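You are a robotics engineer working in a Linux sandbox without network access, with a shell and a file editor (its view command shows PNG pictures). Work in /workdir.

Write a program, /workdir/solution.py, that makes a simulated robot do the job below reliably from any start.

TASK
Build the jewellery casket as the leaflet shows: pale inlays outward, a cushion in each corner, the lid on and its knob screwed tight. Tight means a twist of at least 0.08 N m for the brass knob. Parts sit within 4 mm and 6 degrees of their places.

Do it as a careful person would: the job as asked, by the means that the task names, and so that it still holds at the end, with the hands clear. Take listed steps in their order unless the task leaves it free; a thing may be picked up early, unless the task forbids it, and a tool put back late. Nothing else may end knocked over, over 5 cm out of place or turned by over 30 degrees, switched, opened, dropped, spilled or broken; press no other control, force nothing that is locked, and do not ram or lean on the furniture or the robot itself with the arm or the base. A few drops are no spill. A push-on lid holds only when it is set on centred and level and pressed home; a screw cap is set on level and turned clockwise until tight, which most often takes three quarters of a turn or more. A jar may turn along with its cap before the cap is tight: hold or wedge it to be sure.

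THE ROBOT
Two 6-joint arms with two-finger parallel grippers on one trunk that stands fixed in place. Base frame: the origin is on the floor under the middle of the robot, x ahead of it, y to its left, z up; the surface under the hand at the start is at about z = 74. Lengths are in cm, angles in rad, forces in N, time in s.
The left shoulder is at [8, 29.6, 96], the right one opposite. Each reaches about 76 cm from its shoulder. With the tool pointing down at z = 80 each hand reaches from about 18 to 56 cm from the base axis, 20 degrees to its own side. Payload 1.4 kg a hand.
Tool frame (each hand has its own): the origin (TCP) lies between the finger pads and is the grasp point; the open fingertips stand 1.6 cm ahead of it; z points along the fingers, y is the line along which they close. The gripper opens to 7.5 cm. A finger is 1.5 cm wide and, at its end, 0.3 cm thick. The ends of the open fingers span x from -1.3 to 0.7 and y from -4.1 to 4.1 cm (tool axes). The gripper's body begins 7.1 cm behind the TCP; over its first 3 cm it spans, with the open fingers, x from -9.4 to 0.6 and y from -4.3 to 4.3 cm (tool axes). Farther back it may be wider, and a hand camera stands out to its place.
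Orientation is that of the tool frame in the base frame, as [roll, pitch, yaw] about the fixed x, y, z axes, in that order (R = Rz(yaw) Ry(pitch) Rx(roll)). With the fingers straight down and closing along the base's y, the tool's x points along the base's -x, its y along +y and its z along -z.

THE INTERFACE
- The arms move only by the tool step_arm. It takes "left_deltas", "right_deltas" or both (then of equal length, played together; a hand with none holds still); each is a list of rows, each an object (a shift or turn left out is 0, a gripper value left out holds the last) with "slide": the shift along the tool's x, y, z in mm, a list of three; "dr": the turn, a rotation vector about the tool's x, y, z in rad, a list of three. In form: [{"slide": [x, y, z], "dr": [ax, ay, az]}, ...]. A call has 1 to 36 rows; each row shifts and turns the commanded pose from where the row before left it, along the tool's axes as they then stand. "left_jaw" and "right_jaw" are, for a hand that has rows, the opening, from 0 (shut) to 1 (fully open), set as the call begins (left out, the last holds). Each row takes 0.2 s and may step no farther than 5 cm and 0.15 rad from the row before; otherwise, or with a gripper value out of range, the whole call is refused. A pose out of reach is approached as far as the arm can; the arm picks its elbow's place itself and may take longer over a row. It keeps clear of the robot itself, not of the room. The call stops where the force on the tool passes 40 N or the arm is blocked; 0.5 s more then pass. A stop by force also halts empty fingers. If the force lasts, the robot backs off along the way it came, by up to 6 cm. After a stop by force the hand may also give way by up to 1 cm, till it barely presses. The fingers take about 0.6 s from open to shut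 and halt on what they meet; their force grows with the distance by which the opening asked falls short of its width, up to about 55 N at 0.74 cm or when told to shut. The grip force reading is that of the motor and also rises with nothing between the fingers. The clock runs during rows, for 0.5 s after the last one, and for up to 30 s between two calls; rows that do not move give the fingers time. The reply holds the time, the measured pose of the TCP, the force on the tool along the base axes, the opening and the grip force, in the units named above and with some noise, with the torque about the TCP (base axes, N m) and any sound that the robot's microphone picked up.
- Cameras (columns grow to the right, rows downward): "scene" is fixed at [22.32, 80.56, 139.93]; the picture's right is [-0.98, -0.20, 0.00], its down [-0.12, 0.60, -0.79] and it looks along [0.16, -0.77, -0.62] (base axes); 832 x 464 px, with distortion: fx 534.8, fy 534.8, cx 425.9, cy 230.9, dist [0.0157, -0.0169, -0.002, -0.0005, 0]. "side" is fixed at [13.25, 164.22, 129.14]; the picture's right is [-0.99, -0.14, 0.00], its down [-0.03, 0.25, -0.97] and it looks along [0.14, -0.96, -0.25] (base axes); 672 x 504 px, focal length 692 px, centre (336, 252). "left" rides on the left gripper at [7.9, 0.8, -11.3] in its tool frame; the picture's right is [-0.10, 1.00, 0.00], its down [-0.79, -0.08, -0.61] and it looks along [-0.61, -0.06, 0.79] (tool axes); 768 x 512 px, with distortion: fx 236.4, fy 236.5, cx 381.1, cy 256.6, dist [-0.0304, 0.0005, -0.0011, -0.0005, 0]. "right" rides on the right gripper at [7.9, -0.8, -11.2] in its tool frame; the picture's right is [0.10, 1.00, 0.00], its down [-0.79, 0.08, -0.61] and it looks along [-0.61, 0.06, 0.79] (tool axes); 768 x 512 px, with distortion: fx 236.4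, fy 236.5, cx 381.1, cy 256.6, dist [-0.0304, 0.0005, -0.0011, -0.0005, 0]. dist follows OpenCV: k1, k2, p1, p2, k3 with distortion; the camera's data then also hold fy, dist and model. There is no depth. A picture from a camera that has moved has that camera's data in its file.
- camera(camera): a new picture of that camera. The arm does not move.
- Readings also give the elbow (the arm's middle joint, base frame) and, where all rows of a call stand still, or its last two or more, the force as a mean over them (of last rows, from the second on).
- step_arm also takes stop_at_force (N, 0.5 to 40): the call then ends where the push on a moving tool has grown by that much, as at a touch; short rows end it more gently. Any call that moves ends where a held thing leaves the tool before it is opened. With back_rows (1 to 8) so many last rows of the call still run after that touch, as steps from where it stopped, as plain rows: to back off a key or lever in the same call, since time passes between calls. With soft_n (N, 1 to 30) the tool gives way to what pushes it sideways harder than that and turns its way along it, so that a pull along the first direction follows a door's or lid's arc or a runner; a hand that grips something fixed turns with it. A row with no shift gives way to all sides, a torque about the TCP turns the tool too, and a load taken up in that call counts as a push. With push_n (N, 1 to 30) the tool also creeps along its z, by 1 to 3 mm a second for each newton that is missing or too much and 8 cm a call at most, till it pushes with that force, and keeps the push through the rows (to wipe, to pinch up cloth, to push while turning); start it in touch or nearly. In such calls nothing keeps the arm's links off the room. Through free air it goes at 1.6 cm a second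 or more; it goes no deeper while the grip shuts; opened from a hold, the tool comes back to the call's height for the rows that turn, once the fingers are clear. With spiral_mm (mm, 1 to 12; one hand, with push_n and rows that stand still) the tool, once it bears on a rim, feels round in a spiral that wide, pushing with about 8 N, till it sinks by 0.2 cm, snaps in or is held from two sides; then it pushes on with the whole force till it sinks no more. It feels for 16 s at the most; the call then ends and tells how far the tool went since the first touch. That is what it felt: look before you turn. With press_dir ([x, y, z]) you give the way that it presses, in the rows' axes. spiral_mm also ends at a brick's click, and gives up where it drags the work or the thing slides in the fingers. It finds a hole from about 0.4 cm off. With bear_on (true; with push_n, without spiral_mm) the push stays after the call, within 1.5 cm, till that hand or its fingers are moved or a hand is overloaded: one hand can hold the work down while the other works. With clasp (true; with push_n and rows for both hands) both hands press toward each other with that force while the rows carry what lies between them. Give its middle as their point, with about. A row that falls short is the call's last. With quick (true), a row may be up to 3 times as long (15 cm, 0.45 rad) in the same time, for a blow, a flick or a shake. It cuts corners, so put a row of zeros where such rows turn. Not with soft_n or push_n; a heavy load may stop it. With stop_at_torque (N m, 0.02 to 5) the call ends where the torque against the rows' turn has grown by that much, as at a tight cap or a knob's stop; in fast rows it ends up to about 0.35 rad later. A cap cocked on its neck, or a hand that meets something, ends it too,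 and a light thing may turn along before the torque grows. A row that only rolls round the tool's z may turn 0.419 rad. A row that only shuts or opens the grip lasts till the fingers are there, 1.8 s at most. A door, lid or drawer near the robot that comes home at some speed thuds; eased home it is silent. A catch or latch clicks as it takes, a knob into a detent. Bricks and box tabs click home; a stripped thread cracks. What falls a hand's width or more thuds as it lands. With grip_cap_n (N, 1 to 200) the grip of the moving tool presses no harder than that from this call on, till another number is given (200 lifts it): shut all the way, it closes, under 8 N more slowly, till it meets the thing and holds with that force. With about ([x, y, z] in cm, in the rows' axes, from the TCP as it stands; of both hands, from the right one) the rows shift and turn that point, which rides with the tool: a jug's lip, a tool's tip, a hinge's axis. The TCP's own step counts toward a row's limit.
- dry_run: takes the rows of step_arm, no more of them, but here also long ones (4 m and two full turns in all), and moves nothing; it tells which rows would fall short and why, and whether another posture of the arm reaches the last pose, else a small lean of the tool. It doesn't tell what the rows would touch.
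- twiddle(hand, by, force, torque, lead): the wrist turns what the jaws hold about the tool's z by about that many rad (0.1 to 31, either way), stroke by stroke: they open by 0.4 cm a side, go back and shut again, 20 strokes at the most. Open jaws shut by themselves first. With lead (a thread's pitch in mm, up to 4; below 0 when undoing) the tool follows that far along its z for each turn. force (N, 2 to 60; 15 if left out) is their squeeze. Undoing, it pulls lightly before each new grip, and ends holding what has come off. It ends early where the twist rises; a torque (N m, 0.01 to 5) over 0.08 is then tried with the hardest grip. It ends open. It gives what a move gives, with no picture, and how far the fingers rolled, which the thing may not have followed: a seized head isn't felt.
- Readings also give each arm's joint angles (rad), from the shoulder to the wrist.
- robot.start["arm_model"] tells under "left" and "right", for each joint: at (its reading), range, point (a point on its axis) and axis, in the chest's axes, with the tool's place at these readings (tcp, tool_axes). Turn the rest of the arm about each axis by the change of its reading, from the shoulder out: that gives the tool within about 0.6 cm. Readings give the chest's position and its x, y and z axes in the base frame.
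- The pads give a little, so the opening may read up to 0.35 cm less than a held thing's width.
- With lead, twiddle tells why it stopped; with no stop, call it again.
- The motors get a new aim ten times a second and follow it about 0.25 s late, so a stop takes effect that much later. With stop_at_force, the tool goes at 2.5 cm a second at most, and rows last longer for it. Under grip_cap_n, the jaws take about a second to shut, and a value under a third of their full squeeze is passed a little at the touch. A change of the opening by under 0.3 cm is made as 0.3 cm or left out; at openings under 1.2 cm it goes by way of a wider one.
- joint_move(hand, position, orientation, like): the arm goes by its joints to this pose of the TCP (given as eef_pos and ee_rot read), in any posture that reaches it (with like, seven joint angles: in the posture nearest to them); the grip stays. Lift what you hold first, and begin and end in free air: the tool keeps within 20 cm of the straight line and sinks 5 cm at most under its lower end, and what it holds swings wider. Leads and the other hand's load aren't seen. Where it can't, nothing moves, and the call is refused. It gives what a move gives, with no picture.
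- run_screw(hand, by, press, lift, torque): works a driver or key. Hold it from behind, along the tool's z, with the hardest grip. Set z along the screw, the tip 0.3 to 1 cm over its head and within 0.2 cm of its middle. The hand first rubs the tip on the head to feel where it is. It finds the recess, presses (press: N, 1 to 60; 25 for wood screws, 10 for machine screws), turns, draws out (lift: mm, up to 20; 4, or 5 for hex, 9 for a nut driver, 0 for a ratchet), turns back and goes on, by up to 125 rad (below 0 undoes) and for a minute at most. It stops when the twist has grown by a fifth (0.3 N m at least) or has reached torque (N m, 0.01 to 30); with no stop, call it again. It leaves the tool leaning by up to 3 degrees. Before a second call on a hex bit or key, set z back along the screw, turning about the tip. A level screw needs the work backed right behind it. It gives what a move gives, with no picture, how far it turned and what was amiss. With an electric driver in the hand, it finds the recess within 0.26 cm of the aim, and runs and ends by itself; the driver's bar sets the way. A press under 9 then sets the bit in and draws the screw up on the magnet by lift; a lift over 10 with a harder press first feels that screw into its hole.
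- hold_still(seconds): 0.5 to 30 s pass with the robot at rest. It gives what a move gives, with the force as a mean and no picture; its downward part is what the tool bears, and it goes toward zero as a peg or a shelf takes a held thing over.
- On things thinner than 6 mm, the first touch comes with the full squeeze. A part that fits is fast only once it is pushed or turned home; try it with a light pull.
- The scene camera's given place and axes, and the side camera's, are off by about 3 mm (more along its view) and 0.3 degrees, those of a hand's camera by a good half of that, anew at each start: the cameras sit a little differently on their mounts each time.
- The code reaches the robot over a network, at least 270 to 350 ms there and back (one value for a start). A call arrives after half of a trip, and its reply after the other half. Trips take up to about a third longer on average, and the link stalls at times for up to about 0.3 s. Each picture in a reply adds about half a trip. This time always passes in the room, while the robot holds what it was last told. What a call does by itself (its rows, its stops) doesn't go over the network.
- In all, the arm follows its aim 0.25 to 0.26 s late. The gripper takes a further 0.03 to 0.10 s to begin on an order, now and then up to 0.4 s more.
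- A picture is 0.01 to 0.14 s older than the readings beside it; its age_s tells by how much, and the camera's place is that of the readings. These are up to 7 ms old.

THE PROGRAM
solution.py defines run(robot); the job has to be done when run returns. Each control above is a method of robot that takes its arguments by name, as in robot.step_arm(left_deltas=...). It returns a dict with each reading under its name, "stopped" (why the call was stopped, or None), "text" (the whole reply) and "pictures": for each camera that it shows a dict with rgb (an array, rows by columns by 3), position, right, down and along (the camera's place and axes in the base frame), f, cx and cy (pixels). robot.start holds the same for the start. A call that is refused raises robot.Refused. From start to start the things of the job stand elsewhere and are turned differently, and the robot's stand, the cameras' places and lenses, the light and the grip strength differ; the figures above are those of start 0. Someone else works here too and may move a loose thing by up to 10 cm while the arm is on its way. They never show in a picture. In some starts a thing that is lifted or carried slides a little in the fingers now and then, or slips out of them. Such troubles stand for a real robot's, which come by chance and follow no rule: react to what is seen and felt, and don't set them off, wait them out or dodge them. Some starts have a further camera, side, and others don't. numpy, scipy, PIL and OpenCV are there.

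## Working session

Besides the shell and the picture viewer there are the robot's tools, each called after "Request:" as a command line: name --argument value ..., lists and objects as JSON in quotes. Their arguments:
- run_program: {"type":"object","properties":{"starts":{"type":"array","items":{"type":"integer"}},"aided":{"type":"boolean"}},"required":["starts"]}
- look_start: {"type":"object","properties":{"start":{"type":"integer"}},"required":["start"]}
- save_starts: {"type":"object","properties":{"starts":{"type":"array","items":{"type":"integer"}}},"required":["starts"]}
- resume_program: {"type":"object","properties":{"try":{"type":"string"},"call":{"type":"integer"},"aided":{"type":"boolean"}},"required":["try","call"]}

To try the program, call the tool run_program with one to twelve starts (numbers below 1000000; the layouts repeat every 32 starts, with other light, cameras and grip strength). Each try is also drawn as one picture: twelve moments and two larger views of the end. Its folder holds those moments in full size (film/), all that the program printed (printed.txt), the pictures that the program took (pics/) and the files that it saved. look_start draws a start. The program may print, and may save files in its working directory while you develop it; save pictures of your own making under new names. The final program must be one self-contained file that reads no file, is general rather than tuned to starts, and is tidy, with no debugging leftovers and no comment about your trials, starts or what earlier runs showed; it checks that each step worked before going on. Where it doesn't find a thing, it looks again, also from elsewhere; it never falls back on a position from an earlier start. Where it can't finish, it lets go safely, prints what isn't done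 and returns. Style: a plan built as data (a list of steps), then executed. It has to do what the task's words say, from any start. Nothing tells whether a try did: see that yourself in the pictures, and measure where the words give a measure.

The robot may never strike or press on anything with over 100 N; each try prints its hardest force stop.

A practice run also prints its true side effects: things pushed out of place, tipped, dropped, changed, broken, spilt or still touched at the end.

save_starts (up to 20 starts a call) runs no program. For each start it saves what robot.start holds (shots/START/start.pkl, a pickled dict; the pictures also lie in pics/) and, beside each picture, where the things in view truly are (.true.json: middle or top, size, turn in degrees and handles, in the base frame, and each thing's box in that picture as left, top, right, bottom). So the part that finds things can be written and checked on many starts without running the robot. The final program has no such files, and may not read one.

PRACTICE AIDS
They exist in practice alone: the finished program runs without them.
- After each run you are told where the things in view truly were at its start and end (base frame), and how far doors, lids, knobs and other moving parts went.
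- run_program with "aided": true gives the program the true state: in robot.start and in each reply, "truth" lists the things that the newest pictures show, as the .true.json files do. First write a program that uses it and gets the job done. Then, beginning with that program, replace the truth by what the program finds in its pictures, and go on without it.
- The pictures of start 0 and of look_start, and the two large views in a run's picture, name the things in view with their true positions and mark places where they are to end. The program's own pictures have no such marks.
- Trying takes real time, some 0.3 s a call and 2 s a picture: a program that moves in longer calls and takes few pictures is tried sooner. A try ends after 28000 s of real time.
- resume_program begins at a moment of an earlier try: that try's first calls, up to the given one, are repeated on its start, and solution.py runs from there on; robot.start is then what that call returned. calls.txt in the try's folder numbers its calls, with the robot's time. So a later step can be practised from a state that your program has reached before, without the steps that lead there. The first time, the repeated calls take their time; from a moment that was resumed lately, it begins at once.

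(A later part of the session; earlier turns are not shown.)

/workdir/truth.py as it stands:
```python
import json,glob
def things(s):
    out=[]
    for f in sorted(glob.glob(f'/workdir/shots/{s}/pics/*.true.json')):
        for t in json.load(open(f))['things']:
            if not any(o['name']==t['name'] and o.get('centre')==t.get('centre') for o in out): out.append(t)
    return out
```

```bash
cd /workdir; cat src/find.py src/room.py src/hand.py
```

```text
from itertools import islice
from see import *

# ---------------------------------------------------------------- finding things


def kit_as_laid_out(S):
    """The bench at S with the panels and dividers in their rack and the lid on its rest."""
    names = ('long panel',) * 2 + ('short panel',) * 2 + ('long divider',) + ('cross divider',) * 2
    racked = [Body(name, shape, S @ frame((RACK_X - k * RACK_PITCH, RACK_Y, MAT_Z)), True)
              for k, (name, shape) in enumerate(zip(names, RACKED))]
    return [Body('bench', BENCH, S, True), *racked, Body('lid', LID, S @ frame(LID_REST), True)]


def find_bench(view):
    """The bench frame as a fixed camera sees it, or None."""
    ground = np.c_[grid(np.arange(-26, 18, 1.5), np.arange(-42, 43, 1.5))]
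    length, mat, _, _ = cast(kit_as_laid_out(np.eye(4)), 1e3 * Z, np.c_[ground, np.full(len(ground), MAT_Z - 1e3)])
    P = np.c_[ground, 1e3 + length * (MAT_Z - 1e3)]
    want = np.stack([np.select([mat == FELT, mat == TABLE], [1, -1], -0.3),
                     np.select([mat == VELVET, mat == WALNUT], [6, -3], 0)], 1)
    maps = cv2.GaussianBlur(felt_and_velvet(view), (0, 0), 2)
    maps = np.pad(maps[1:-1, 1:-1], ((1, 1), (1, 1), (0, 0))).astype(np.float32)

    def pose(x):
        return frame((x[0], x[1], 0), rz(x[2]))

    def score(x):
        return (view.sample(view.project(apply(pose(x), P))[None], maps)[0] * want).sum()

    best = max(grid(np.arange(30, 72, 2.5), np.arange(-25, 26, 2.5), (-0.15, 0, 0.15)), key=score)
    for step in (1, 0.5, 0.2):
        best = max(best + grid(*[np.arange(-2, 3) * step * unit_ for unit_ in (1, 1, 0.04)]), key=score)
    bodies = kit_as_laid_out(pose(best))
    view.T = view.told
    share, count = align(view, [view], bodies, bodies, [1, 1, 1, 0.01, 0.01, 0.01], (10, 6, 3, 2))
    S = view.told @ inv(view.T) @ pose(best)
    eye = view.told[:3, 3]
    centre = eye + (apply(S, MAT_Z * Z) - eye) * (MAT_Z - eye[2]) / (apply(S, MAT_Z * Z) - eye)[2]
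    return pose((*centre[:2], heading(S))) if share > 0.45 and count > 200 else None


def ramp(x, zero, one):
    return np.clip((x - zero) / (one - zero), 0, 1)


def ground(S, P):
    """Height of the table, the mat or the casket's base under points."""
    x, y, _ = apply(inv(S), P).T
    on_mat = (x > MAT_X[0]) & (x < MAT_X[1]) & (np.abs(y) < MAT_Y)
    return np.select([(np.abs(x) < 7.2) & (np.abs(y) < 9.6), on_mat], [FLOOR_Z, MAT_Z], TABLE_Z)


def clues(view, bodies):
    """At half size: how far each pixel speaks for an unknown post, cushion, knob or paper, and its known depth."""
    h, w = view.h // 2, view.w // 2
    uv = grid(np.arange(h), np.arange(w))[:, ::-1] * 2 + 0.5
    free = ~view.mask[:2 * h:2, :2 * w:2]
    depth, mat = np.zeros((h, w), np.float32), np.full((h, w), UNKNOWN)
    depth[free], hit, _, normal = cast(bodies, view.T[:3, 3], view.rays(uv[free.ravel()]))
    mat[free] = np.where(np.isin(hit, (BEECH, MAPLE)) & (normal[:, 2] < 0.5), WALNUT, hit)
    level = np.log(cv2.resize(view.rgb[:2 * h, :2 * w], (w, h), interpolation=cv2.INTER_AREA) + 8.)
    if (mat == FELT).sum() < 200:
        return np.zeros((h, w, 5), np.float32)
    level -= np.median(level[mat == FELT], 0)
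    red, yellow, light = level[..., 0] - level[..., 1], level[..., 1] - level[..., 2], level.mean(2)

    def near(*materials):
        return cv2.dilate(np.isin(mat, materials).astype(np.uint8), np.ones((3, 3)))

    velvet = ramp(red - yellow, 0.6, 0.9)
    dark = np.maximum(ramp(light - 1.5 * red, -0.45, -0.85), 1 - near(TABLE, BEECH, MAPLE, PAPER, UNKNOWN))
    brass = ramp(yellow - 0.8 * red + 0.15 * np.minimum(light + 0.3, 0), 0.03, 0.2) * ramp(red, 0.05, 0.15)
    walnut = ramp(red, 0.1, 0.22) * ramp(red + yellow, 0.1, 0.25) * (1 - velvet) * dark
    walnut *= 1 - brass * ramp(light, -0.8, -0.4)
    paper = ramp(yellow + red, 0.2, 0.08) * ramp(red, 0.05, 0.1) * ramp(light, -0.6, -0.3)
    maps = [match * (1 - near(material)) * (1 - 0.3 * near(PAPER, UNKNOWN)) - (1 - match) * doubt for match, material, doubt
            in ((walnut, WALNUT, 1), (velvet, VELVET, 1), (brass, BRASS, 0.4), (paper, UNKNOWN, 1))]
    return np.dstack([*maps, depth]).astype(np.float32)


def support(sights, P, kind):
    """From -1 to 1: how well the views agree that the points are filled by that kind of thing."""
    flat, total, weight = P.reshape(-1, 3), 0, 0.8
    for view, maps in sights:
        C = apply(inv(view.T), flat)
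        u, v = np.round((view.pixels(C).T - 0.5) / 2).astype(int)
        inside = (u >= 0) & (v >= 0) & (u < maps.shape[1]) & (v < maps.shape[0]) & (np.abs(C[:, 0]) < 2 * C[:, 2])
        found = maps[v * inside, u * inside]
        seen = inside & (found[:, -1] > C[:, 2] - 0.3)
        total, weight = total + found[:, kind] * seen, weight + seen * np.maximum(np.abs(found[:, kind]), 0.3)
    return (total / weight).reshape(P.shape[:-1])


def find_leaflet(S, views, bodies):
    """The leaflet, where its lower part shows as paper against the table."""
    sights = [(view, clues(view, bodies)) for view in views]
    sheet = grid((0,), np.arange(-20, 21, 2.), (0.4, 1, 2, 4, 7, 10))

    def pose(x):
        return S @ frame((x[0], x[1], TABLE_Z), rz(x[2]) @ ry(LEAFLET_LEAN))

    def best_of(options):
        return options[support(sights, np.array([apply(pose(x), points) for x in options]), 3).dot(weight).argmax()]

    around = np.vstack([grid((0,), (-23, -22, 22, 23), (0.4, 1, 2, 4, 7, 10)),
                        grid((-1, -2), np.arange(-20, 21, 2.), (0,)) @ ry(LEAFLET_LEAN)])
    points, weight = np.vstack([sheet, around]), np.r_[np.ones(len(sheet)), -np.ones(len(around))]
    best = best_of(grid(np.arange(13, 28, 1.), np.arange(-21, 22, 3.), np.arange(-0.4, 0.41, 0.05)))
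    for step in (1, 0.4):
        best = best_of(best + grid(*[np.arange(-3, 4) * step * scale for scale in (0.6, 1.2, 0.03)]))
    return Body('leaflet', LEAFLET, pose(best))


def candidates(S, sights, name):
    """Yields the likeliest poses of unknown things of that name, each with a score."""
    cell, heights = 0.3, np.arange(0.8, 6, 0.7)
    xs, ys = np.arange(TABLE_EDGE + 0.5, 24, cell), np.arange(-48, 48, cell)
    P = apply(S, grid(xs, ys, (0,)))
    P[:, 2] = ground(S, P)
    P, layers = P.reshape(len(xs), len(ys), 3), {}

    def filled(points, least=-1):
        """For each place on the ground, the mean support at these points about it."""
        total = 0
        for x, y, z in points:
            k = np.abs(heights - z).argmin()
            if k not in layers:
                layer = support(sights, P + heights[k] * Z, ('post', 'cushion', 'knob').index(name))
                layers[k] = cv2.blur(layer.astype(np.float32), (3, 3))
            total = total + np.roll(layers[k], (-round(x / cell), -round(y / cell)), (0, 1)).clip(least)
        return total / len(points)

    if name == 'post':
        poses = [np.eye(4)] + [frame(z * Z, rz(yaw) @ ry(tilt * DEG)) @ frame(-3.3 * Z)
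                               for z, tilt in ((POST_HALF, 90), (1.9, 90), (2.5, 60))
                               for yaw in np.arange(12 if tilt == 90 else 24) * np.pi / 12]
        core, around = grid((0,), (0,), (1.5, 2.5, 3.5, 4.5, 5.5)), grid((0,), (-1.9, 1.9), (1.5, 3.5, 5.5))
        scores = [np.minimum(filled(apply(T, core[:3])), filled(apply(T, core[2:]))) - 0.1 * (T[2, 3] > 1 or T[2, 2] > 0.1)
                  - filled(np.vstack([apply(T, around), apply(T, around @ rz(np.pi / 2))[3:]]), 0) for T in poses]
        scores[0] += 0.2
    else:
        inner, outer, levels = (1.5, 3.6, (0.8, 2.2)) if name == 'cushion' else (0.8, 2.4, (1.5, 2.2))
        poses = [np.eye(4)]
        scores = [filled(turned([(r, z) for r in (inner / 2, inner) for z in levels])[::5])
                  - filled(turned([(outer, z) for z in levels])[::4], 0)]
    scores = np.array(scores)
    while scores.max() > 0.05:
        k, i, j = np.unravel_index(scores.argmax(), scores.shape)
        yield frame(P[i, j], S[:3, :3]) @ poses[k], scores.max()
        reach = {'post': 3.4 if k else 2, 'cushion': 3.8, 'knob': 2.5}[name]
        scores[:, np.linalg.norm(P - P[i, j], axis=2) < reach] = 0


def overlaps(body, others):
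    """Whether the core of a body would lie inside, or right against, any of the others."""
    bounds = body.shape.bounds
    core = apply(body.T, bounds.mean(0) + grid(*[(-0.3, 0, 0.3)] * 3) * np.maximum(bounds[1] - bounds[0], 2.4))
    return any((b.shape.material(apply(inv(b.T), core)) != AIR).mean() > 0.2
               or b.name == 'leaflet' and apply(inv(b.T), body.middle())[0] > -1.5 for b in others)


def upright(T):
    return T[2, 2] > 0.9


def resting_poses(S, body):
    """The ways that a thing which was only roughly found may lie."""
    T = body.T
    if body.name == 'post' and not upright(T):
        return [T, T @ frame(6.6 * Z, rx(np.pi))][:1 + (T[2, 2] < 0.3)]
    if body.name == 'knob':
        return [T]
    rim = apply(T, turned([(3.2, 0)]))
    fall = ((ground(S, rim).mean() - ground(S, rim))[:, None] * (rim - T[:3, 3])).sum(0)
    leans = [T]
    if body.name == 'cushion' and fall.any():
        leans.append(frame(np.r_[T[:2, 3], 74.8], expm(0.4 * unit(np.cross(Z, fall))) @ T[:3, :3]))
    return [lean @ frame(R=rz(a)) for lean in leans for a in (0, 0.4, 0.8, 1.2)]


def refine(body, views, bodies, starts=None):
    """Fits a loose thing to the views; notes how well they bear it out, and better than if turned about."""
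    views = [view for view in views if view.shows(apply(body.T, grid(*body.shape.bounds.T))).any()]
    post, standing = body.name == 'post', upright(body.T)
    sigma = {'post': [0.4, 0.4, 0.03, 0.004, 0.004, 0.3] if standing else [0.3, 0.3, 0.5, 0.12, 0.12, 0.05],
             'cushion': [0.5, 0.5, 0.3, 0.2, 0.2, 0.3], 'knob': [0.4, 0.4, 0.03, 0.02, 0.02, 0.01]}[body.name]

    def fitted(poses, reaches):
        out = []
        for body.T in poses:
            align(body, views, bodies, [body], sigma, reaches)
            out.append((*agreement(body, views, bodies), body.T))
        return sorted(out, key=lambda fit: -fit[0])

    fits = fitted(starts or [body.T], (8, 4, 2) if starts else (5, 2))
    if post:
        fits = fitted([T @ frame(R=rz(k * np.pi / 2)) for k in range(4) for *_, T in fits[:2 - standing]], (2,))
    score, count, body.T = fits[0]
    body.merit, body.margin = score / (count + 20), score - fits[1][0] if post else score


def find_loose(S, views, bodies, name, shape, count):
    """Up to so many things of that name that the views show and that are not among the bodies yet."""
    sights, found = [(view, clues(view, bodies)) for view in views], []
    for T, score in islice(candidates(S, sights, name), 2 * count + 2):
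        body = Body(name, shape, T)
        if score < 0.15 or len(found) >= count and score + 0.4 < found[count - 1][0]:
            break
        known = bodies + [b for _, b in found]
        refine(body, views, known + [body], resting_poses(S, body))
        note('candidate', name, score, body.merit, body.margin, apply(inv(S), body.middle()), body.T[2, 2], overlaps(body, known))  # dev
        if body.merit > 0.04 and not overlaps(body, known):
            body.views = list(views)
            found = sorted(found + [(score + body.merit, body)], key=lambda f: -f[0])
    return [body for _, body in found[:count]]
from find import *
from arm import *

# ---------------------------------------------------------------- room for the hand

SAFE_Z = 83.3
# The gripper's plate, its body, the camera and the camera's bracket, in the tool frame.
HOUSING = np.array([box((-9.4, 0.8), 5, (-10.1, -5.7))[:2], box((-8.4, 0.8), 4, (-20, -10))[:2],
                    box((5.7, 10.1), 3, (-13.5, -9.1))[:2], box((0, 8), 2, (-13, -10.5))[:2]])
PLATFORM = np.vstack([grid((16.5, 14, 11.5, 9, 6.5), np.arange(-46, 47, 1.5), (85.3,)),
                      grid((16.5,), np.arange(-46, 47, 1.5), np.arange(75, 85, 1.5))])


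def hand_corners(gap):
    """The outermost points of the hand, in the tool frame."""
    fingers = [grid(s[1:3], side * (gap / 2 + s[3:]), s[:1]) for s in FINGER for side in (-1, 1)]
    return np.vstack(fingers + [grid(*bounds.T) for bounds in HOUSING])


def outside(excess):
    """Signed distance from a box, given how far points lie beyond it along each axis."""
    return np.linalg.norm(np.maximum(excess, 0), axis=-1) + np.minimum(excess.max(-1), 0)


def hand_distance(P, shut, wide):
    """How far points in the tool frame are from the hand while its gap goes from shut to wide."""
    x, y, z = P[:, 0], np.abs(P[:, 1]), P[:, 2]
    least, most, inner, outer = (np.interp(-z, -FINGER[:, 0], column) for column in FINGER.T[1:])
    excess = np.stack([np.maximum(0.7 * (least - x), x - most), np.maximum(z - FINGER[0, 0], FINGER[-1, 0] - z),
                       np.maximum(shut / 2 + inner - y, y - wide / 2 - outer)], 1)
    housing = np.maximum(HOUSING[:, :1] - P, P - HOUSING[:, 1:])
    return np.minimum(outside(excess), 0.6 * outside(housing).min(0))


class World:
    """What is known of the bench and of the things on it."""

    def __init__(self, S):
        self.S, self.bodies, self.views = S, kit_as_laid_out(S), []

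    def named(self, name):
        return [b for b in self.bodies if b.name == name]

    def cloud(self, about, without=(), within=17):
        """Points on whatever stands near a place."""
        P = np.vstack([PLATFORM] + [apply(b.T, b.shape.P) for b in self.bodies if b not in without])
        return P[(np.linalg.norm(P[:, :2] - about[:2], axis=1) < within) & (P[:, 2] > TABLE_Z + 0.5)]

    def room(self, T, shut, wide, cloud):
        """The least distance of the hand from things as it comes straight down to T, and from the ground."""
        corners = apply(T, hand_corners(wide))
        cloud = cloud[cloud[:, 2] > corners[:, 2].min() - 1.2]
        P = np.vstack([apply(inv(T), cloud[cloud[:, 2] - lift > corners[:, 2].min() - 1.2] - lift * Z)
                       for lift in (0, 1.2, 2.4, 3.6, 5)])
        return hand_distance(P, shut, wide).min(initial=1.2), (corners[:, 2] - ground(self.S, corners)).min()
from room import *

# ---------------------------------------------------------------- a hand that sees where it is

CAMERA_PLACE = np.array([7.9, 0.78, -11.22])


class Trouble(Exception):
    """A step went wrong in a way that calls for a new look and another attempt."""


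class Hand(Arm):
    """An arm with its camera and what it holds (held, at grip in the tool frame)."""

    def __init__(self, robot, side, world):
        super().__init__(robot, side)
        self.world, self.held, self.grip = world, None, None
        self.sense, told = 1 if side == 'left' else -1, View(robot.start['pictures'][side]).told
        self.mount = frame(CAMERA_PLACE * (1, self.sense, 1), self.chain.forward(self.q)[:3, :3].T @ told[:3, :3])
        self.misreadings = []
        self.catch_up(told)

    def reaches(self, q, margin=0.04):
        limits = self.chain.limits
        return q[2] > 0.2 + 2 * margin and (q > limits[:, 0] + margin).all() and (q < limits[:, 1] - margin).all()

    def lowest(self, T):
        """Height of the lowest point of the hand and what it holds."""
        P = hand_corners(self.gap)
        if self.held:
            P = np.vstack([P, apply(self.grip, grid(*self.held.shape.bounds.T))])
        return apply(T, P)[:, 2].min()

    def raised(self, T, height=SAFE_Z):
        """T lifted till all is above that height, and leant as far as it takes to stay within reach."""
        for _ in range(40):
            T = shifted(T, max(0, height - self.lowest(T)) * Z)
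            q = self.joints_for(T)
            if q[2] > 0.33 and q[3] < self.chain.limits[3, 1] - 0.06:
                break
            T = twisted(T, np.r_[0, 0, 0, -0.02 * rz(q[0])[:, 1]])
        return T

    def follow(self, poses, ease=True, **options):
        """Takes the tool through true poses, one row each, leading every joint by its friction."""
        q, slack, way, commands = self.q, self.slack, np.zeros(6), []
        last = ([self.tool] + poses)[-2]
        if (np.array(apart(last, poses[-1])) > (0.5, 0.03)).any():
            poses = poses[:-1] + [twisted(last, twist(last, poses[-1]) * f) for f in (0.7, 0.92, 1)]
        for T in poses:
            new = self.joints_for(T, np.clip(slack + (self.joints_for(T, slack) - q) / BACKLASH, -1, 1))
            if not self.reaches(new, 0.01):
                raise Trouble(f'the {self.side} arm cannot reach that far')
            slack, way = np.clip(slack + (new - q) / BACKLASH, -1, 1), np.clip(way + (new - q) / 0.002, -1, 1)
            q = new
            commands.append(q + self.lead(q, way))
        if ease:
            commands += [commands[-1], q + self.lead(q, 0.5 * way)]
        self.play(commands, **options)
        note('follow', self.side, len(poses), 'q err', (self.q - q) * 1e3, 'way', way, 'F', self.force, q=q, got=self.q, way=way)  # dev

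    def play(self, commands, **options):
        stopped = self.send(commands, **options)['stopped']
        if stopped:
            raise Trouble(f'the {self.side} arm was stopped: {stopped}')

    def go(self, *goals, step=1.5, **options):
        """Moves the tool along straight lines."""
        poses = [self.tool]
        for goal in goals:
            poses += between(poses[-1], goal, step)
        self.follow(poses[1:], **options)

    def travel(self, goal, height=SAFE_Z, **options):
        """Moves the tool up, across above everything on the table, and down to the goal."""
        here = self.tool
        A, B = self.raised(here, height), self.raised(goal, height)
        a, b = self.joints_for(A), self.joints_for(B)
        n = int(max(apart(A, B)[0] / 3, np.abs(b - a).max() / 0.11)) + 2
        across = [self.raised(self.calibration.tool(a + (b - a) * f, self.slack), height)
                  for f in np.interp(np.arange(1, n), (0, 1, n - 1, n), (0, 0.4 / n, 1 - 0.4 / n, 1))]
        up = between(here, A, 1.2) if A[2, 3] > here[2, 3] else []
        down = between(B, goal, 1.2) if B[2, 3] > goal[2, 3] + 0.1 else []
        self.follow([self.raised(T, 0) for T in up + across + [B] + down], **options)

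    def catch_up(self, told):
        """Takes in a slip of the joints since the last reading, which the camera's told place shows."""
        T = told @ inv(self.mount)
        self.misreadings.append(T[:3, 3] - self.chain.forward(self.q)[:3, 3])
        usual = np.median(self.misreadings, 0)
        if len(self.misreadings) > 3 and np.linalg.norm(self.misreadings[-1] - usual) > 0.09:
            note('slipped', self.side, 10 * (self.misreadings[-1] - usual))  # dev
            self.turn_to(self.chain.inverse(shifted(T, -usual)))

    def look(self, learn=True):
        """Takes a picture and finds from the bench in it where the tool truly is."""
        world = self.world
        view = View(self.robot.camera(camera=self.side)['pictures'][self.side])
        self.catch_up(view.told)
        view.mask_gripper(self.mount, self.gap)
        guess = self.tool
        if self.held:
            self.held.T = guess @ self.grip
        firm = [b for b in world.bodies if b.firm]
        sights = len(self.calibration.sights)
        for rough in (False, True) if sights > 1 else (True,):
            view.T = guess @ self.mount
            if rough:
                aim_roughly(view, world.bodies)
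            sigma = [1, 1, 1, 0.1, 0.1, 0.1] if rough or sights < 4 else [0.4, 0.4, 0.4, 0.02, 0.02, 0.02]
            share, count = align(view, [view], world.bodies, firm, sigma, (24, 12, 6, 3, 2) if rough else (10, 5, 3, 2))
            view.sure = share > 0.5 and count > 60
            if view.sure:
                break
        if not view.sure:
            view.T = guess @ self.mount
        view.tool = view.T @ inv(self.mount)
        if view.sure and learn:
            self.calibration.learn(self.q, self.slack, view.tool)
        note('look', self.side, round(share, 2), count, twist(guess, view.tool) * MM, view=view)  # dev
        world.views.append(view)
        return view
```

```bash
cd /workdir; cat solution.py; cat dev/rig.py; cat runs/008_start0/solution.py; cat dev/data.py dev/dbg.py t4.py
```

```text
import sys; sys.path.insert(0,'/workdir/src')
from hand import *
def run(robot):
    robot=Spy(robot)
    try: job(robot)
    finally: robot.save()
def job(robot):
    S,share,count=find_bench(View(robot.start['pictures']['scene'])); W=World(S); bx,by=S[:2,3]
    H=[Hand(robot,s,W) for s in('left','right')]
    park=lambda h: h.travel(frame((27,h.sense*47,100),downward(h.sense*.3)),90)
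    for h in H: park(h)
    v=View(robot.camera(camera='scene')['pictures']['scene']); r=align(v,[v],W.bodies,W.bodies,[1,1,1,.01,.01,.01],(10,6,3,2)); note('scene',r,view=v)
    for h in H:
        s=h.sense
        for x,y,z,yaw,pitch in ((-14,22,98,0,0),(-9,24,93,-75,0),(-14,4,94,15,10),(-6,2,92,-60,5)):
            h.travel(h.raised(frame((np.clip(bx+x,30,44),by+s*y,z),downward(s*yaw*DEG,pitch*DEG))),88); h.look()
        park(h)
from dbg import *
class Spy:
    """Logs every call."""
    def __init__(s,robot): s._r=robot; s.start=robot.start; s.Refused=robot.Refused; s.log=[]
    def __getattr__(s,n):
        f=getattr(s._r,n)
        def g(**k):
            r=f(**k); s.log.append((n,k,r)); return r
        return g
def notes(r): return [l for l in r['text'].split('\n') if not l.startswith(('time_s','left','right','chest'))]
class Rig:
    def __init__(s,robot,base):
        s.robot=Spy(robot); s.arm={h:Arm(s.robot,h) for h in('left','right')}; s.B=kit_bodies(*base); s.S=s.B[0].T; s.held={}; s.n=0
        s.mount={h:inv(a.chain.forward(a.q))@View(robot.start['pictures'][h]).told for h,a in s.arm.items()}
    def go(s,h,*Ts,step=1.5,ease=True,quiet=False,**k):
        a=s.arm[h]; T=a.tool; q=a.q; cs=[]; slack=a.slack; Ws=[]
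        for G in Ts: Ws+=between(T,G,step); T=G
        P=([a.tool]+Ws)[-2]
        if apart(P,T)[0]>.5 or apart(P,T)[1]>.03: Ws[-1:]=[twisted(P,twist(P,T)*f) for f in (.7,.92,1)]
        way=np.zeros(6)
        for W in Ws:
            d=a.joints_for(W,slack)-q; n=a.joints_for(W,np.clip(slack+d/BACKLASH,-1,1)); slack=np.clip(slack+(n-q)/BACKLASH,-1,1)
            assert n[2]>.25 and (n>a.chain.limits[:,0]+.03).all() and (n<a.chain.limits[:,1]-.03).all(),n
            way=np.clip(way+(n-q)/.002,-1,1); cs.append(n+a.lead(n,way)); q=n
        r=a.send(cs+([cs[-1],q+a.lead(q,.5*way)] if ease else []),**k)
        if not quiet: print('go',h,'err',twist(Ts[-1],a.tool),'gap',((a.command-a.q)*1e3).round(),'F',a.force,r['stopped'],notes(r))
        assert not r['stopped']
    def still(s,h,n=3,**k):
        a=s.arm[h]; r=a.send([a.command]*n,**k); print('still',k,a.tool[:3,3],'jaw',a.gap,a.squeeze,'F',a.force,r['stopped'],notes(r))
    def look(s,h):
        a=s.arm[h]; v=View(s.robot.camera(camera=h)['pictures'][h]); m=s.mount[h]; q=a.chain.inverse(v.told@inv(m)); late=(q-a.q)*1e3; a.slack=np.clip(a.slack+(q-a.q)/BACKLASH,-1,1); a.q=q; v.mask_gripper(m,a.gap); v.T=a.tool@m; T0=a.tool; n=len(a.calibration.sights)
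        if h in s.held: s.held[h][0].T=a.tool@s.held[h][1]
        fixed=[b for b in s.B if all(b is not x[0] for x in s.held.values())]
        if not n: aim_roughly(v,s.B)
        r=align(v,[v],s.B,fixed,[1,1,1,.1,.1,.1],(24,12,6,3,2) if n<4 else (8,4,2))
        if r[0]>.5: a.calibration.learn(a.q,a.slack,v.T@inv(m))
        print('look',h,round(float(r[0]),2),int(r[1]),twist(T0,a.tool)*[10,10,10,57,57,57],'late',late.round(1)); v.tool=v.T@inv(m); return v
    def fit_held(s,h,v,sigma,name=None):
        b,G=s.held[h]; b.T=v.tool@G; r=align(b,[v],s.B,[b],sigma,(6,3,2)); G2=inv(v.tool)@b.T
        print('held',round(float(r[0]),2),int(r[1]),'moved (tool axes)',twist(G,G2)); s.held[h]=(b,G2); s.snap(v,b,name)
    def snap(s,v,b,name=None,w=160):
        s.n+=1; cv2.imwrite(f'z{s.n:02d}_{name or ""}.png',zoom(v,s.B,[b,s.B[0]],apply(b.T,(0,0,2)),w,mask=False))
    def jac(s,h,G):
        a=s.arm[h]; J=a.chain.jacobian(a.q); J[:3]+=np.cross(J[3:].T,(a.tool@G)[:3,3]-a.tool[:3,3]).T; return J
    def nudge(s,h,goal,G,tol=.03,tries=14,dz=None,arm=0):
        """dz: height of the plane below goal at which the shoulder's arc is to meet the goal's x,y"""
        a=s.arm[h]; use=[0,3,4,5]; es=[]
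        for i in range(tries):
            e=twist(a.tool@G,goal); J=s.jac(h,G)
            if dz is not None: e[:2]-=J[:2,1]/J[2,1]*(e[2]-dz)
            es.append(round(float(np.hypot(*e[:2]))*10,2)); assert es[-1]<12
            if np.hypot(*e[:2])<tol and abs(e[5])*arm<tol*.7: break
            W=np.array([1/.01,1/.01,1/.3,1/.02,1/.02,max(50,arm*100)]); d=np.zeros(6)
            d[use]=np.linalg.lstsq(np.vstack([J[:,use]*W[:,None],np.diag([1/.002,1/.01,1/.01,1/.01])]),np.r_[e*W,0,0,0,0],rcond=None)[0]
            c=a.command.copy(); lead=a.lead(a.q,np.sign(d)); g=c-a.q; play=(np.sign(d)-a.slack)*BACKLASH*(1,0,0,0,1,1)
            for j in range(6):
                if abs(d[j])>.0007: c[j]=a.q[j]+d[j]*.9+play[j]*.5+(g[j] if g[j]/lead[j]>.85 else .85*lead[j])
                elif j not in use: c[j]=a.q[j]+a.lead(a.q,0)[j]
            a.send([c])
        print('  nudged',es,e)
    def save(s): pickle.dump(dict(log=s.robot.log,start=s.robot.start),open('log.pkl','wb'))
import sys; sys.path.insert(0,'/workdir/dev')
from rig import *
KP=np.array([80,80,80,10,10,10.])
def run(robot):
    g=Rig(robot,(45,10))
    try: job(g)
    finally: g.save()
def job(g):
    h='left'; a=g.arm[h]
    posts=[Body('post',POST,frame((x,y,z),rz(w*DEG))) for x,y,z,w in [(26.6,26.7,75.1,-94),(22.3,26.8,74,-10),(40.5,25.8,75.1,7)]]; g.B+=posts
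    g.go('right',frame((28,-35,98),downward()),step=3)
    for p,yaw,pitch in (((40,15,90),0,5),((40,12,86),.9,0),((38,22,88),-.6,10),((30,25,90),0,0)):
        g.go(h,frame(p,downward(yaw,pitch*DEG)),step=3); g.look(h)
    def pick(b,T,jaw,sigma):
        g.go(h,shifted(T,8*Z),step=3,jaw=jaw); g.go(h,shifted(T,3*Z)); v=g.look(h); T0=b.T
        print('thing',align(b,[v],g.B,[b],sigma,(6,3,2)),twist(T0,b.T)); g.snap(v,b,'before',240)
        T=frame(apply(b.T@inv(T0),T[:3,3]),T[:3,:3])
        g.go(h,T,step=1); g.nudge(h,T,np.eye(4),.08); v=g.look(h)
        g.still(h,4,jaw=0); v=g.look(h); g.held[h]=(b,inv(a.tool)@b.T); g.fit_held(h,v,[.1,.1,.02,.02,.02,.05],'gripped')
        g.go(h,shifted(a.tool,1.5*Z),shifted(T,7*Z)); v=g.look(h); g.fit_held(h,v,[.1,.1,.02,.02,.02,.05],'lifted'); print('grip',g.held[h][1])
    def put(b,seat,depth,jaw,arm=0):
        rim=shifted(seat,depth*Z); G=g.held[h][1]
        show=lambda t: print('   ',t,twist(rim,a.tool@G)*[10,10,10,57,57,57],'gap',((a.command-a.q)*1e3).round(),'F',a.force,notes(a.reply))
        def land(extra):
            J=g.jac(h,G); dz=-twist(a.tool@G,rim)[2]; c=a.command.copy(); c0=a.q[1]+a.lead(a.q,1)[1]; c1=c0+(dz+extra)/-J[2,1]
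            keep=a.lead(a.q,0); c=np.where(np.arange(6)==1,c,a.q+keep+.6*(c-a.q-keep)); cs=[]
            for x in np.linspace(c0,c1,5): c=c.copy(); c[1]=x; cs.append(c)
            a.send(cs)
        g.go(h,shifted(rim,(6 if depth<2 else 1.5)*Z)@inv(G),step=3)
        for k in range(6):
            hover=shifted(rim,.4*Z); J=g.jac(h,G)
            g.go(h,shifted(hover,np.r_[J[:2,1]/J[2,1]*.4,0])@inv(G),step=.5); v=g.look(h)
            g.nudge(h,hover,G,.03,dz=.4,arm=arm); v=g.look(h); g.nudge(h,hover,G,.035,dz=.4,arm=arm); show('hover')
            land(.6); show('landed'); v=g.look(h); show('seen'); g.snap(v,b,'landed',240)
            if twist(rim,a.tool@G)[2]<-.05: break
            g.go(h,shifted(a.tool,.8*Z),step=.3)
        else: assert 0
        g.go(h,seat@frame((0,0,-.3))@inv(G),step=.3,ease=False); show('down'); v=g.look(h); show('seen')
        assert twist(rim,a.tool@G)[2]<-.5
        c0=a.command
        for F in (5,10,15,22):
            J=g.jac(h,G); c=c0+(-F*J[2]/100)/KP*(1,1,1,.3,0,0); c1=a.command; a.send([c1+(c-c1)*x for x in (.3,.6,1)]); show(f'press {F}')
        v=g.look(h); show('seen'); c1=a.command; a.send([c1+(c0-c1)*x for x in (.3,.6,1)]); show('eased'); v=g.look(h); show('seen')
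        g.go(h,shifted(a.tool,.5*Z),step=.1,ease=False); show('pulled'); v=g.look(h); show('seen')
        g.go(h,seat@frame((0,0,-.3))@inv(G),step=.2,ease=False); show('down')
        a.send([a.q+a.lead(a.q,0)]); g.still(h,4,jaw=jaw); g.held.pop(h); b.T=seat
        g.go(h,shifted(a.tool,5*Z)); v=g.look(h); print('thing',align(b,[v],g.B,[b],[.05,.05,.2,.05,.05,.1],(6,3,2)),twist(seat,b.T)*[10,10,10,57,57,57]); g.snap(v,b,'left',240); b.T=seat
    for b,gy,corner in [(posts[0],-4,2),(posts[1],-10,1)]:
        print('======== post')
        pick(b,frame(apply(b.T,(0,0,POST_TALL-1.5)),downward(gy*DEG))if corner==2 else frame(apply(b.T,(0,0,POST_TALL-1.5)),downward(-100*DEG)),3.2,[.3,.3,.01,.002,.002,.1])
        sx,sy=CORNERS[corner]; put(b,g.S@frame((sx*HOLE_X,sy*HOLE_Y,FLOOR_Z-TENON_TALL),rz(corner*np.pi/2)),TENON_TALL,3.2)
    print('======== panel')
    b=g.B[2]; g.go(h,frame((42,28,90),downward(-90*DEG)),step=3)
    pick(b,frame(apply(b.T,(0,0,PANEL_TALL-.5)),downward(-90*DEG)),2.4,[.05,.05,.01,.002,.05,.005])
    put(b,g.S@frame((-HOLE_X,0,FLOOR_Z)),5,2.4,7.4)
from dbg import *
from hand import *
import glob,os,sys,json
sys.path.insert(0,'/workdir')
from truth import things
STATE['quiet']=True
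def load_pic(f):
    c=json.load(open(f[:-4]+'.json')); c['rgb']=cv2.imread(f)[...,::-1].copy(); return c
def load_run(d,calls=None):
    L=pickle.load(open(f'/workdir/runs/{d}/log.pkl','rb')); views=[]
    files=[f for f in sorted(glob.glob(f'/workdir/runs/{d}/pics/*.png'),key=lambda f:int(os.path.basename(f).split('_')[0])) if not os.path.basename(f).startswith('000')]
    for c,a,k in L['notes']:
        if ('pic' in k or 'shot' in k) and (calls is None or calls(c)):
            v=View(k['pic'] if 'pic' in k else load_pic(files[k['shot']-1])); v.T=k['T']; m=k['mask'] if 'pic' in k else np.frombuffer(zlib.decompress(k['mask']),np.uint8)
            v.mask=np.unpackbits(m)[:v.h*v.w].reshape(v.h,v.w)>0; v.call=c; v.what=a; v.k=k; views.append(v)
    L['views']=views; return L
def true_base(s):
    lid=[x for x in things(s%32) if x['name']=='casket lid'][0]['centre']; return np.array([lid[0]-3.7,lid[1]+25,0])
def bgr(v): return (255*(v.rgb/255)**.7).astype(np.uint8)[...,::-1].copy()
def bench_of(L): return find_bench(View(L['start']['pictures']['scene']))
def true_loose(s,S):
    """True things expressed in the frame in which the run saw the bench (upright ones only are exact)."""
    M=S@frame(-true_base(s)); out=[]
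    for t in things(s%32):
        if t['name']=='corner post': out.append(('post',M@frame(t['centre'],rz(t['yaw']*DEG)),t))
        if 'cushion' in t['name']: out.append(('cushion',M@frame(t['centre'],rz(t['yaw']*DEG)),t))
    return out
RUNS=[d for d in sorted(os.listdir('/workdir/runs')) if d[:3] in('009','010')]
def crop(v,P,cm=9,W=220,gamma=.8):
    C=apply(inv(v.T),P); c=v.project(P); s=W/(cm*v.f[0]/max(C[2],1))
    im=cv2.warpAffine(v.rgb.astype(np.float32),np.array([[s,0,W/2-s*c[0]],[0,s,W/2-s*c[1]]]),(W,W),flags=cv2.INTER_CUBIC)
    return (255*(im.clip(0,255)/255)**gamma).astype(np.uint8)[...,::-1].copy()
import sys; sys.path.insert(0,'/workdir/src')
from see import *
from arm import *
import pickle
np.set_printoptions(precision=3,suppress=True,linewidth=200)
def draw(view,bodies,wanted=None,s=2,mask=True,room=.3,col=(255,255,0)):
    im=cv2.resize((255*(view.rgb/255)**.65).astype(np.uint8),None,fx=s,fy=s,interpolation=cv2.INTER_CUBIC)[...,::-1].copy()
    P,_,_=visible_edges(view,bodies,wanted or bodies,room)
    for p in view.project(P): cv2.circle(im,tuple(np.round(((p+.5)*s-.5)*16).astype(int)),11,col,-1,cv2.LINE_AA,4)
    if mask:
        cs,_=cv2.findContours(cv2.resize(view.mask.astype(np.uint8),None,fx=s,fy=s,interpolation=cv2.INTER_NEAREST),cv2.RETR_LIST,cv2.CHAIN_APPROX_NONE); cv2.drawContours(im,cs,-1,(0,0,255),1)
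    return im
def zoom(view,bodies,wanted,P,w=120,W=480,**k):
    s=max(1,round(W/w)); im=draw(view,bodies,wanted,s,**k); c=(view.project(np.array(P,float))+.5)*s
    return cv2.warpAffine(im,np.array([[1,0,W/2-int(c[0])],[0,1,W/2-int(c[1])]],float),(W,W))
def tile(ims,cols,out='/workdir/v/a.png'):
    ims=list(ims)+[ims[0]*0]*(-len(ims)%cols)
    cv2.imwrite(out,np.vstack([np.hstack(ims[i:i+cols]) for i in range(0,len(ims),cols)]))
def kit_bodies(bx,by):
    S=frame((bx,by,0))
    return [Body('bench',BENCH,S)]+[Body(f'r{k}',s,S@frame((RACK_X-k*RACK_PITCH,RACK_Y,MAT_Z))) for k,s in enumerate(RACKED)]+[Body('lid',LID,S@frame(LID_REST))]
import sys; sys.path.insert(0,'dev')
from data import *
for d in sys.argv[1:]:
    s=int(d.split('start')[1]); L=load_run(d); S=bench_of(L); W=World(S); t=time.time(); V=L['views']
    lf=find_leaflet(S,V,W.bodies); W.bodies.append(lf); tr=true_loose(s,S)
    for name,shape,n in(('cushion',CUSHION,4),('knob',KNOB,1),('post',POST,4)):
        t=time.time(); line=d+' '+name; NOTES.clear()
        for b in find_loose(S,V,W.bodies,name,shape,n):
            W.bodies.append(b); mid=b.middle()
            if name=='knob': line+=f' {b.merit:.2f}'; continue
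            k,T,tt=min([x for x in tr if x[0]==name],key=lambda x:np.linalg.norm(x[1][:3,3]-mid)); per=360 if name=='post' else 90; e=np.linalg.norm(mid-T[:3,3])*10
            line+=f" | {b.merit:.2f} "+(f"{e:.1f}mm y{((heading(b.T)-heading(T))/DEG+per/2)%per-per/2:.0f} t{np.arccos(b.T[2,2].clip(-1,1))/DEG:.0f}/{tt['tilt']}"+(f" m{b.margin:.0f}" if name=='post' else '') if e<50 else f"X{apply(inv(S),mid)[:2].round()}")
        print(line,round(time.time()-t),np.array([a[2] for _,a,_ in NOTES]))
```

View /workdir/start0/pics/000_scene.png

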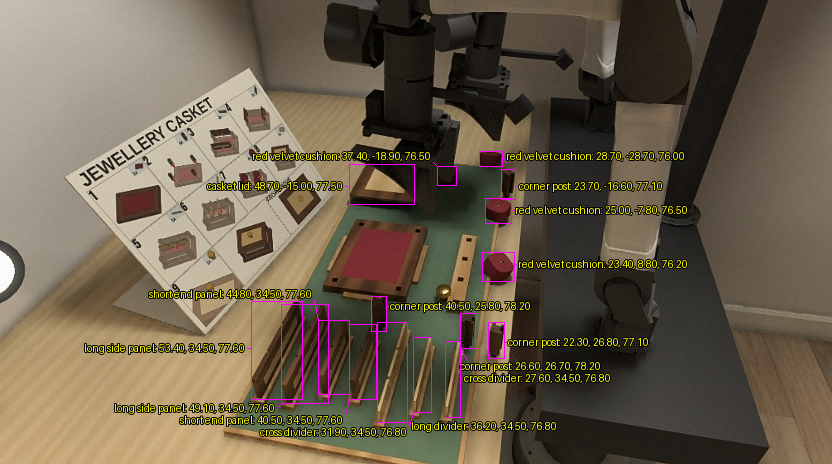

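```bash
cd /workdir; cat truth.py; python3 -c "
from truth import things
import numpy as np
for s in range(32):
    T=things(s); lid=[x for x in T if x['name']=='casket lid'][0]['centre']; b=np.array([lid[0]-3.7,lid[1]+25,0])
    print(s,b[:2].round(),'P',' '.join('(%.0f,%.0f%s)'%(*(np.array(t['centre'])-b)[:2],'' if t['tilt']<10 else ' L%d'%t['tilt']) for t in T if t['name']=='corner post'),'C',' '.join('(%.0f,%.0f%s)'%(*(np.array(t['centre'])-b)[:2],'' if t['tilt']<5 else ' t%d'%t['tilt']) for t in T if 'cushion' in t['name']))
"; ls runs; ls runs/010_start21 runs/010_start21/pics
```

```text
import json,glob
def things(s):
    out=[]
    for f in sorted(glob.glob(f'/workdir/shots/{s}/pics/*.true.json')):
        for t in json.load(open(f))['things']:
            if not any(o['name']==t['name'] and o.get('centre')==t.get('centre') for o in out): out.append(t)
    return out
0 [45. 10.] P (-4,16) (-18,17) (-23,17) (-21,-27) C (-8,-29) (-16,-39 t18) (-20,-18) (-22,-1 t23)
1 [ 55. -10.] P (-18,8) (-11,13) (-21,15) (-18,-26) C (-9,-26) (-22,-3 t16) (-12,-35) (-18,-32)
2 [50.  5.] P (11,13) (-2,13) (6,12) (-13,12) C (-21,7 t27) (-12,-27) (-22,-35 t24) (-22,0 t17)
3 [50.  0.] P (-23,11) (-23,2) (-19,-7) (-14,14) C (-16,-38 t25) (-7,-25) (-23,-21 t15) (-19,-31)
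4 [60.  5.] P (7,13) (-22,27) (-12,5) (-8,-26) C (-17,-25) (-13,-32) (-9,-14) (-20,-34)
5 [60. -5.] P (-19,-4) (-21,9) (1,15) (-21,-22) C (-19,-38 t25) (-10,-21) (-11,-30) (-12,-39 t19)
6 [45.  0.] P (12,16) (15,-9 L84) (6,-14) (-9,-13) C (-21,-9 t27) (-14,-34) (-23,1 t16) (-23,-18 t15)
7 [45. 10.] P (-11,-7 L90) (-22,-13) (-18,1) (7,-13) C (-13,-22) (-16,-39 t17) (-20,-20) (-9,-29)
8 [50. -5.] P (-10,8) (-23,21) (-14,-18) (-21,16) C (-20,-7) (-9,-35) (-22,-19 t22) (-19,-35)
9 [45. -5.] P (14,14 L56) (10,6) (-18,33) (-6,-19) C (-22,-8 t17) (-18,-17) (-17,-25) (-14,-36)
10 [ 60. -10.] P (-18,13) (-18,9) (-14,16) (-23,19) C (-10,-26) (-8,-36) (-18,-39 t16) (-22,-30 t21)
11 [55.  0.] P (1,33) (7,-12) (-10,-8) (-15,-33) C (-20,-5) (-7,-39 t15) (-18,-27) (-14,-39 t17)
12 [50. -5.] P (-23,1) (-24,7) (-11,-10) (-22,-21) C (-8,-36) (-14,-37) (-22,-13 t23) (-22,-31 t19)
13 [ 55. -10.] P (-22,7) (9,-13) (-23,-2) (-19,-5) C (-21,-14 t31) (-20,-36) (-9,-34) (-18,-25)
14 [50.  5.] P (-6,16) (-2,17) (-21,20) (-20,11) C (-18,-21) (-9,-34) (-21,-11 t31) (-21,-30 t32)
15 [50. -5.] P (-23,-18) (-19,34) (-12,8) (11,-4) C (-21,6 t29) (-13,-34) (-22,-10 t25) (-20,-24)
16 [50.  0.] P (-15,-16) (11,7) (-24,-25) (-20,5) C (-7,-26) (-23,-11 t16) (-22,-3 t21) (-17,-34)
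17 [50. -5.] P (-24,-17) (-3,13) (-20,12) (-23,8) C (-10,-28) (-9,-14) (-20,-8) (-17,-39 t16)
18 [ 60. -10.] P (-23,-22) (-21,14) (-23,-1) (-14,16) C (-15,-28) (-8,-33) (-17,-18) (-22,-37 t17)
19 [ 55. -10.] P (-10,4) (-17,33) (-23,0) (11,-6) C (-12,-20) (-23,-36 t16) (-20,-23) (-12,-36)
20 [ 55. -10.] P (16,29 L90) (-22,-7) (-11,10) (-10,14) C (-14,-13) (-13,-36) (-21,2 t29) (-13,-21)
21 [50.  0.] P (15,12 L90) (-24,-18) (-13,-10) (-22,-13) C (-12,5) (-10,-29) (-22,9 t20) (-17,-38 t28)
22 [45. 10.] P (-23,10) (-12,4) (-13,8) (-12,-16) C (-7,-39 t17) (-11,-22) (-19,-13) (-20,-27)
23 [55.  5.] P (-4,15) (-23,-18) (-22,4) (-8,-38) C (-8,-30) (-11,-8) (-10,-14) (-18,-36)
24 [40. 10.] P (-15,-10) (-22,-10) (-14,-23) (-11,14) C (-19,-36) (-11,-39) (-20,-5) (-22,-16 t25)
25 [60.  5.] P (-15,32) (-9,-20) (9,-12) (-21,10) C (-23,-14 t16) (-8,-30) (-22,-2 t21) (-9,-36)
26 [45.  5.] P (-19,2) (-20,12) (-6,15) (-4,-38) C (-9,-21) (-9,-30) (-18,-38 t24) (-16,-23)
27 [45. 10.] P (11,5) (8,14) (-21,-2) (3,-39 L90) C (-8,-17) (-14,-36) (-8,-28) (-19,-12)
28 [55.  5.] P (-23,-2) (-20,8) (-20,18) (-6,-38) C (-9,-17) (-9,-26) (-18,-21) (-16,-14)
29 [55.  5.] P (-9,-24) (7,13) (-10,12) (-23,-23) C (-21,3 t30) (-15,-13) (-17,-24) (-12,-38 t25)
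30 [50.  5.] P (-4,17) (-16,14) (6,12) (-9,-13) C (-19,-22) (-8,-23) (-23,1) (-10,-38 t21)
31 [50.  0.] P (10,-10) (-12,-8) (2,-13) (-24,10) C (-22,-0 t21) (-7,-15) (-9,-38 t22) (-3,-39 t20)
003_start0
004_start0
005_start0
006_start0
007_start0
008_start0
009_start0
009_start1
009_start10
009_start11
009_start2
009_start3
009_start4
009_start5
009_start6
009_start7
009_start8
009_start9
010_start10
010_start14
010_start2
010_start20
010_start21
010_start24
010_start27
010_start4
010_start7
runs/010_start21:
calls.txt
film
film.png
log.pkl
notes.txt
pics
printed.txt
solution.py

runs/010_start21/pics:
000_left.json
000_left.png
000_right.json
000_right.png
000_scene.json
000_scene.png
000_side.json
000_side.png
004_scene.json
004_scene.png
006_left.json
006_left.png
009_left.json
009_left.png
012_left.json
012_left.png
015_left.json
015_left.png
019_right.json
019_right.png
022_right.json
022_right.png
025_right.json
025_right.png
028_right.json
028_right.png
```

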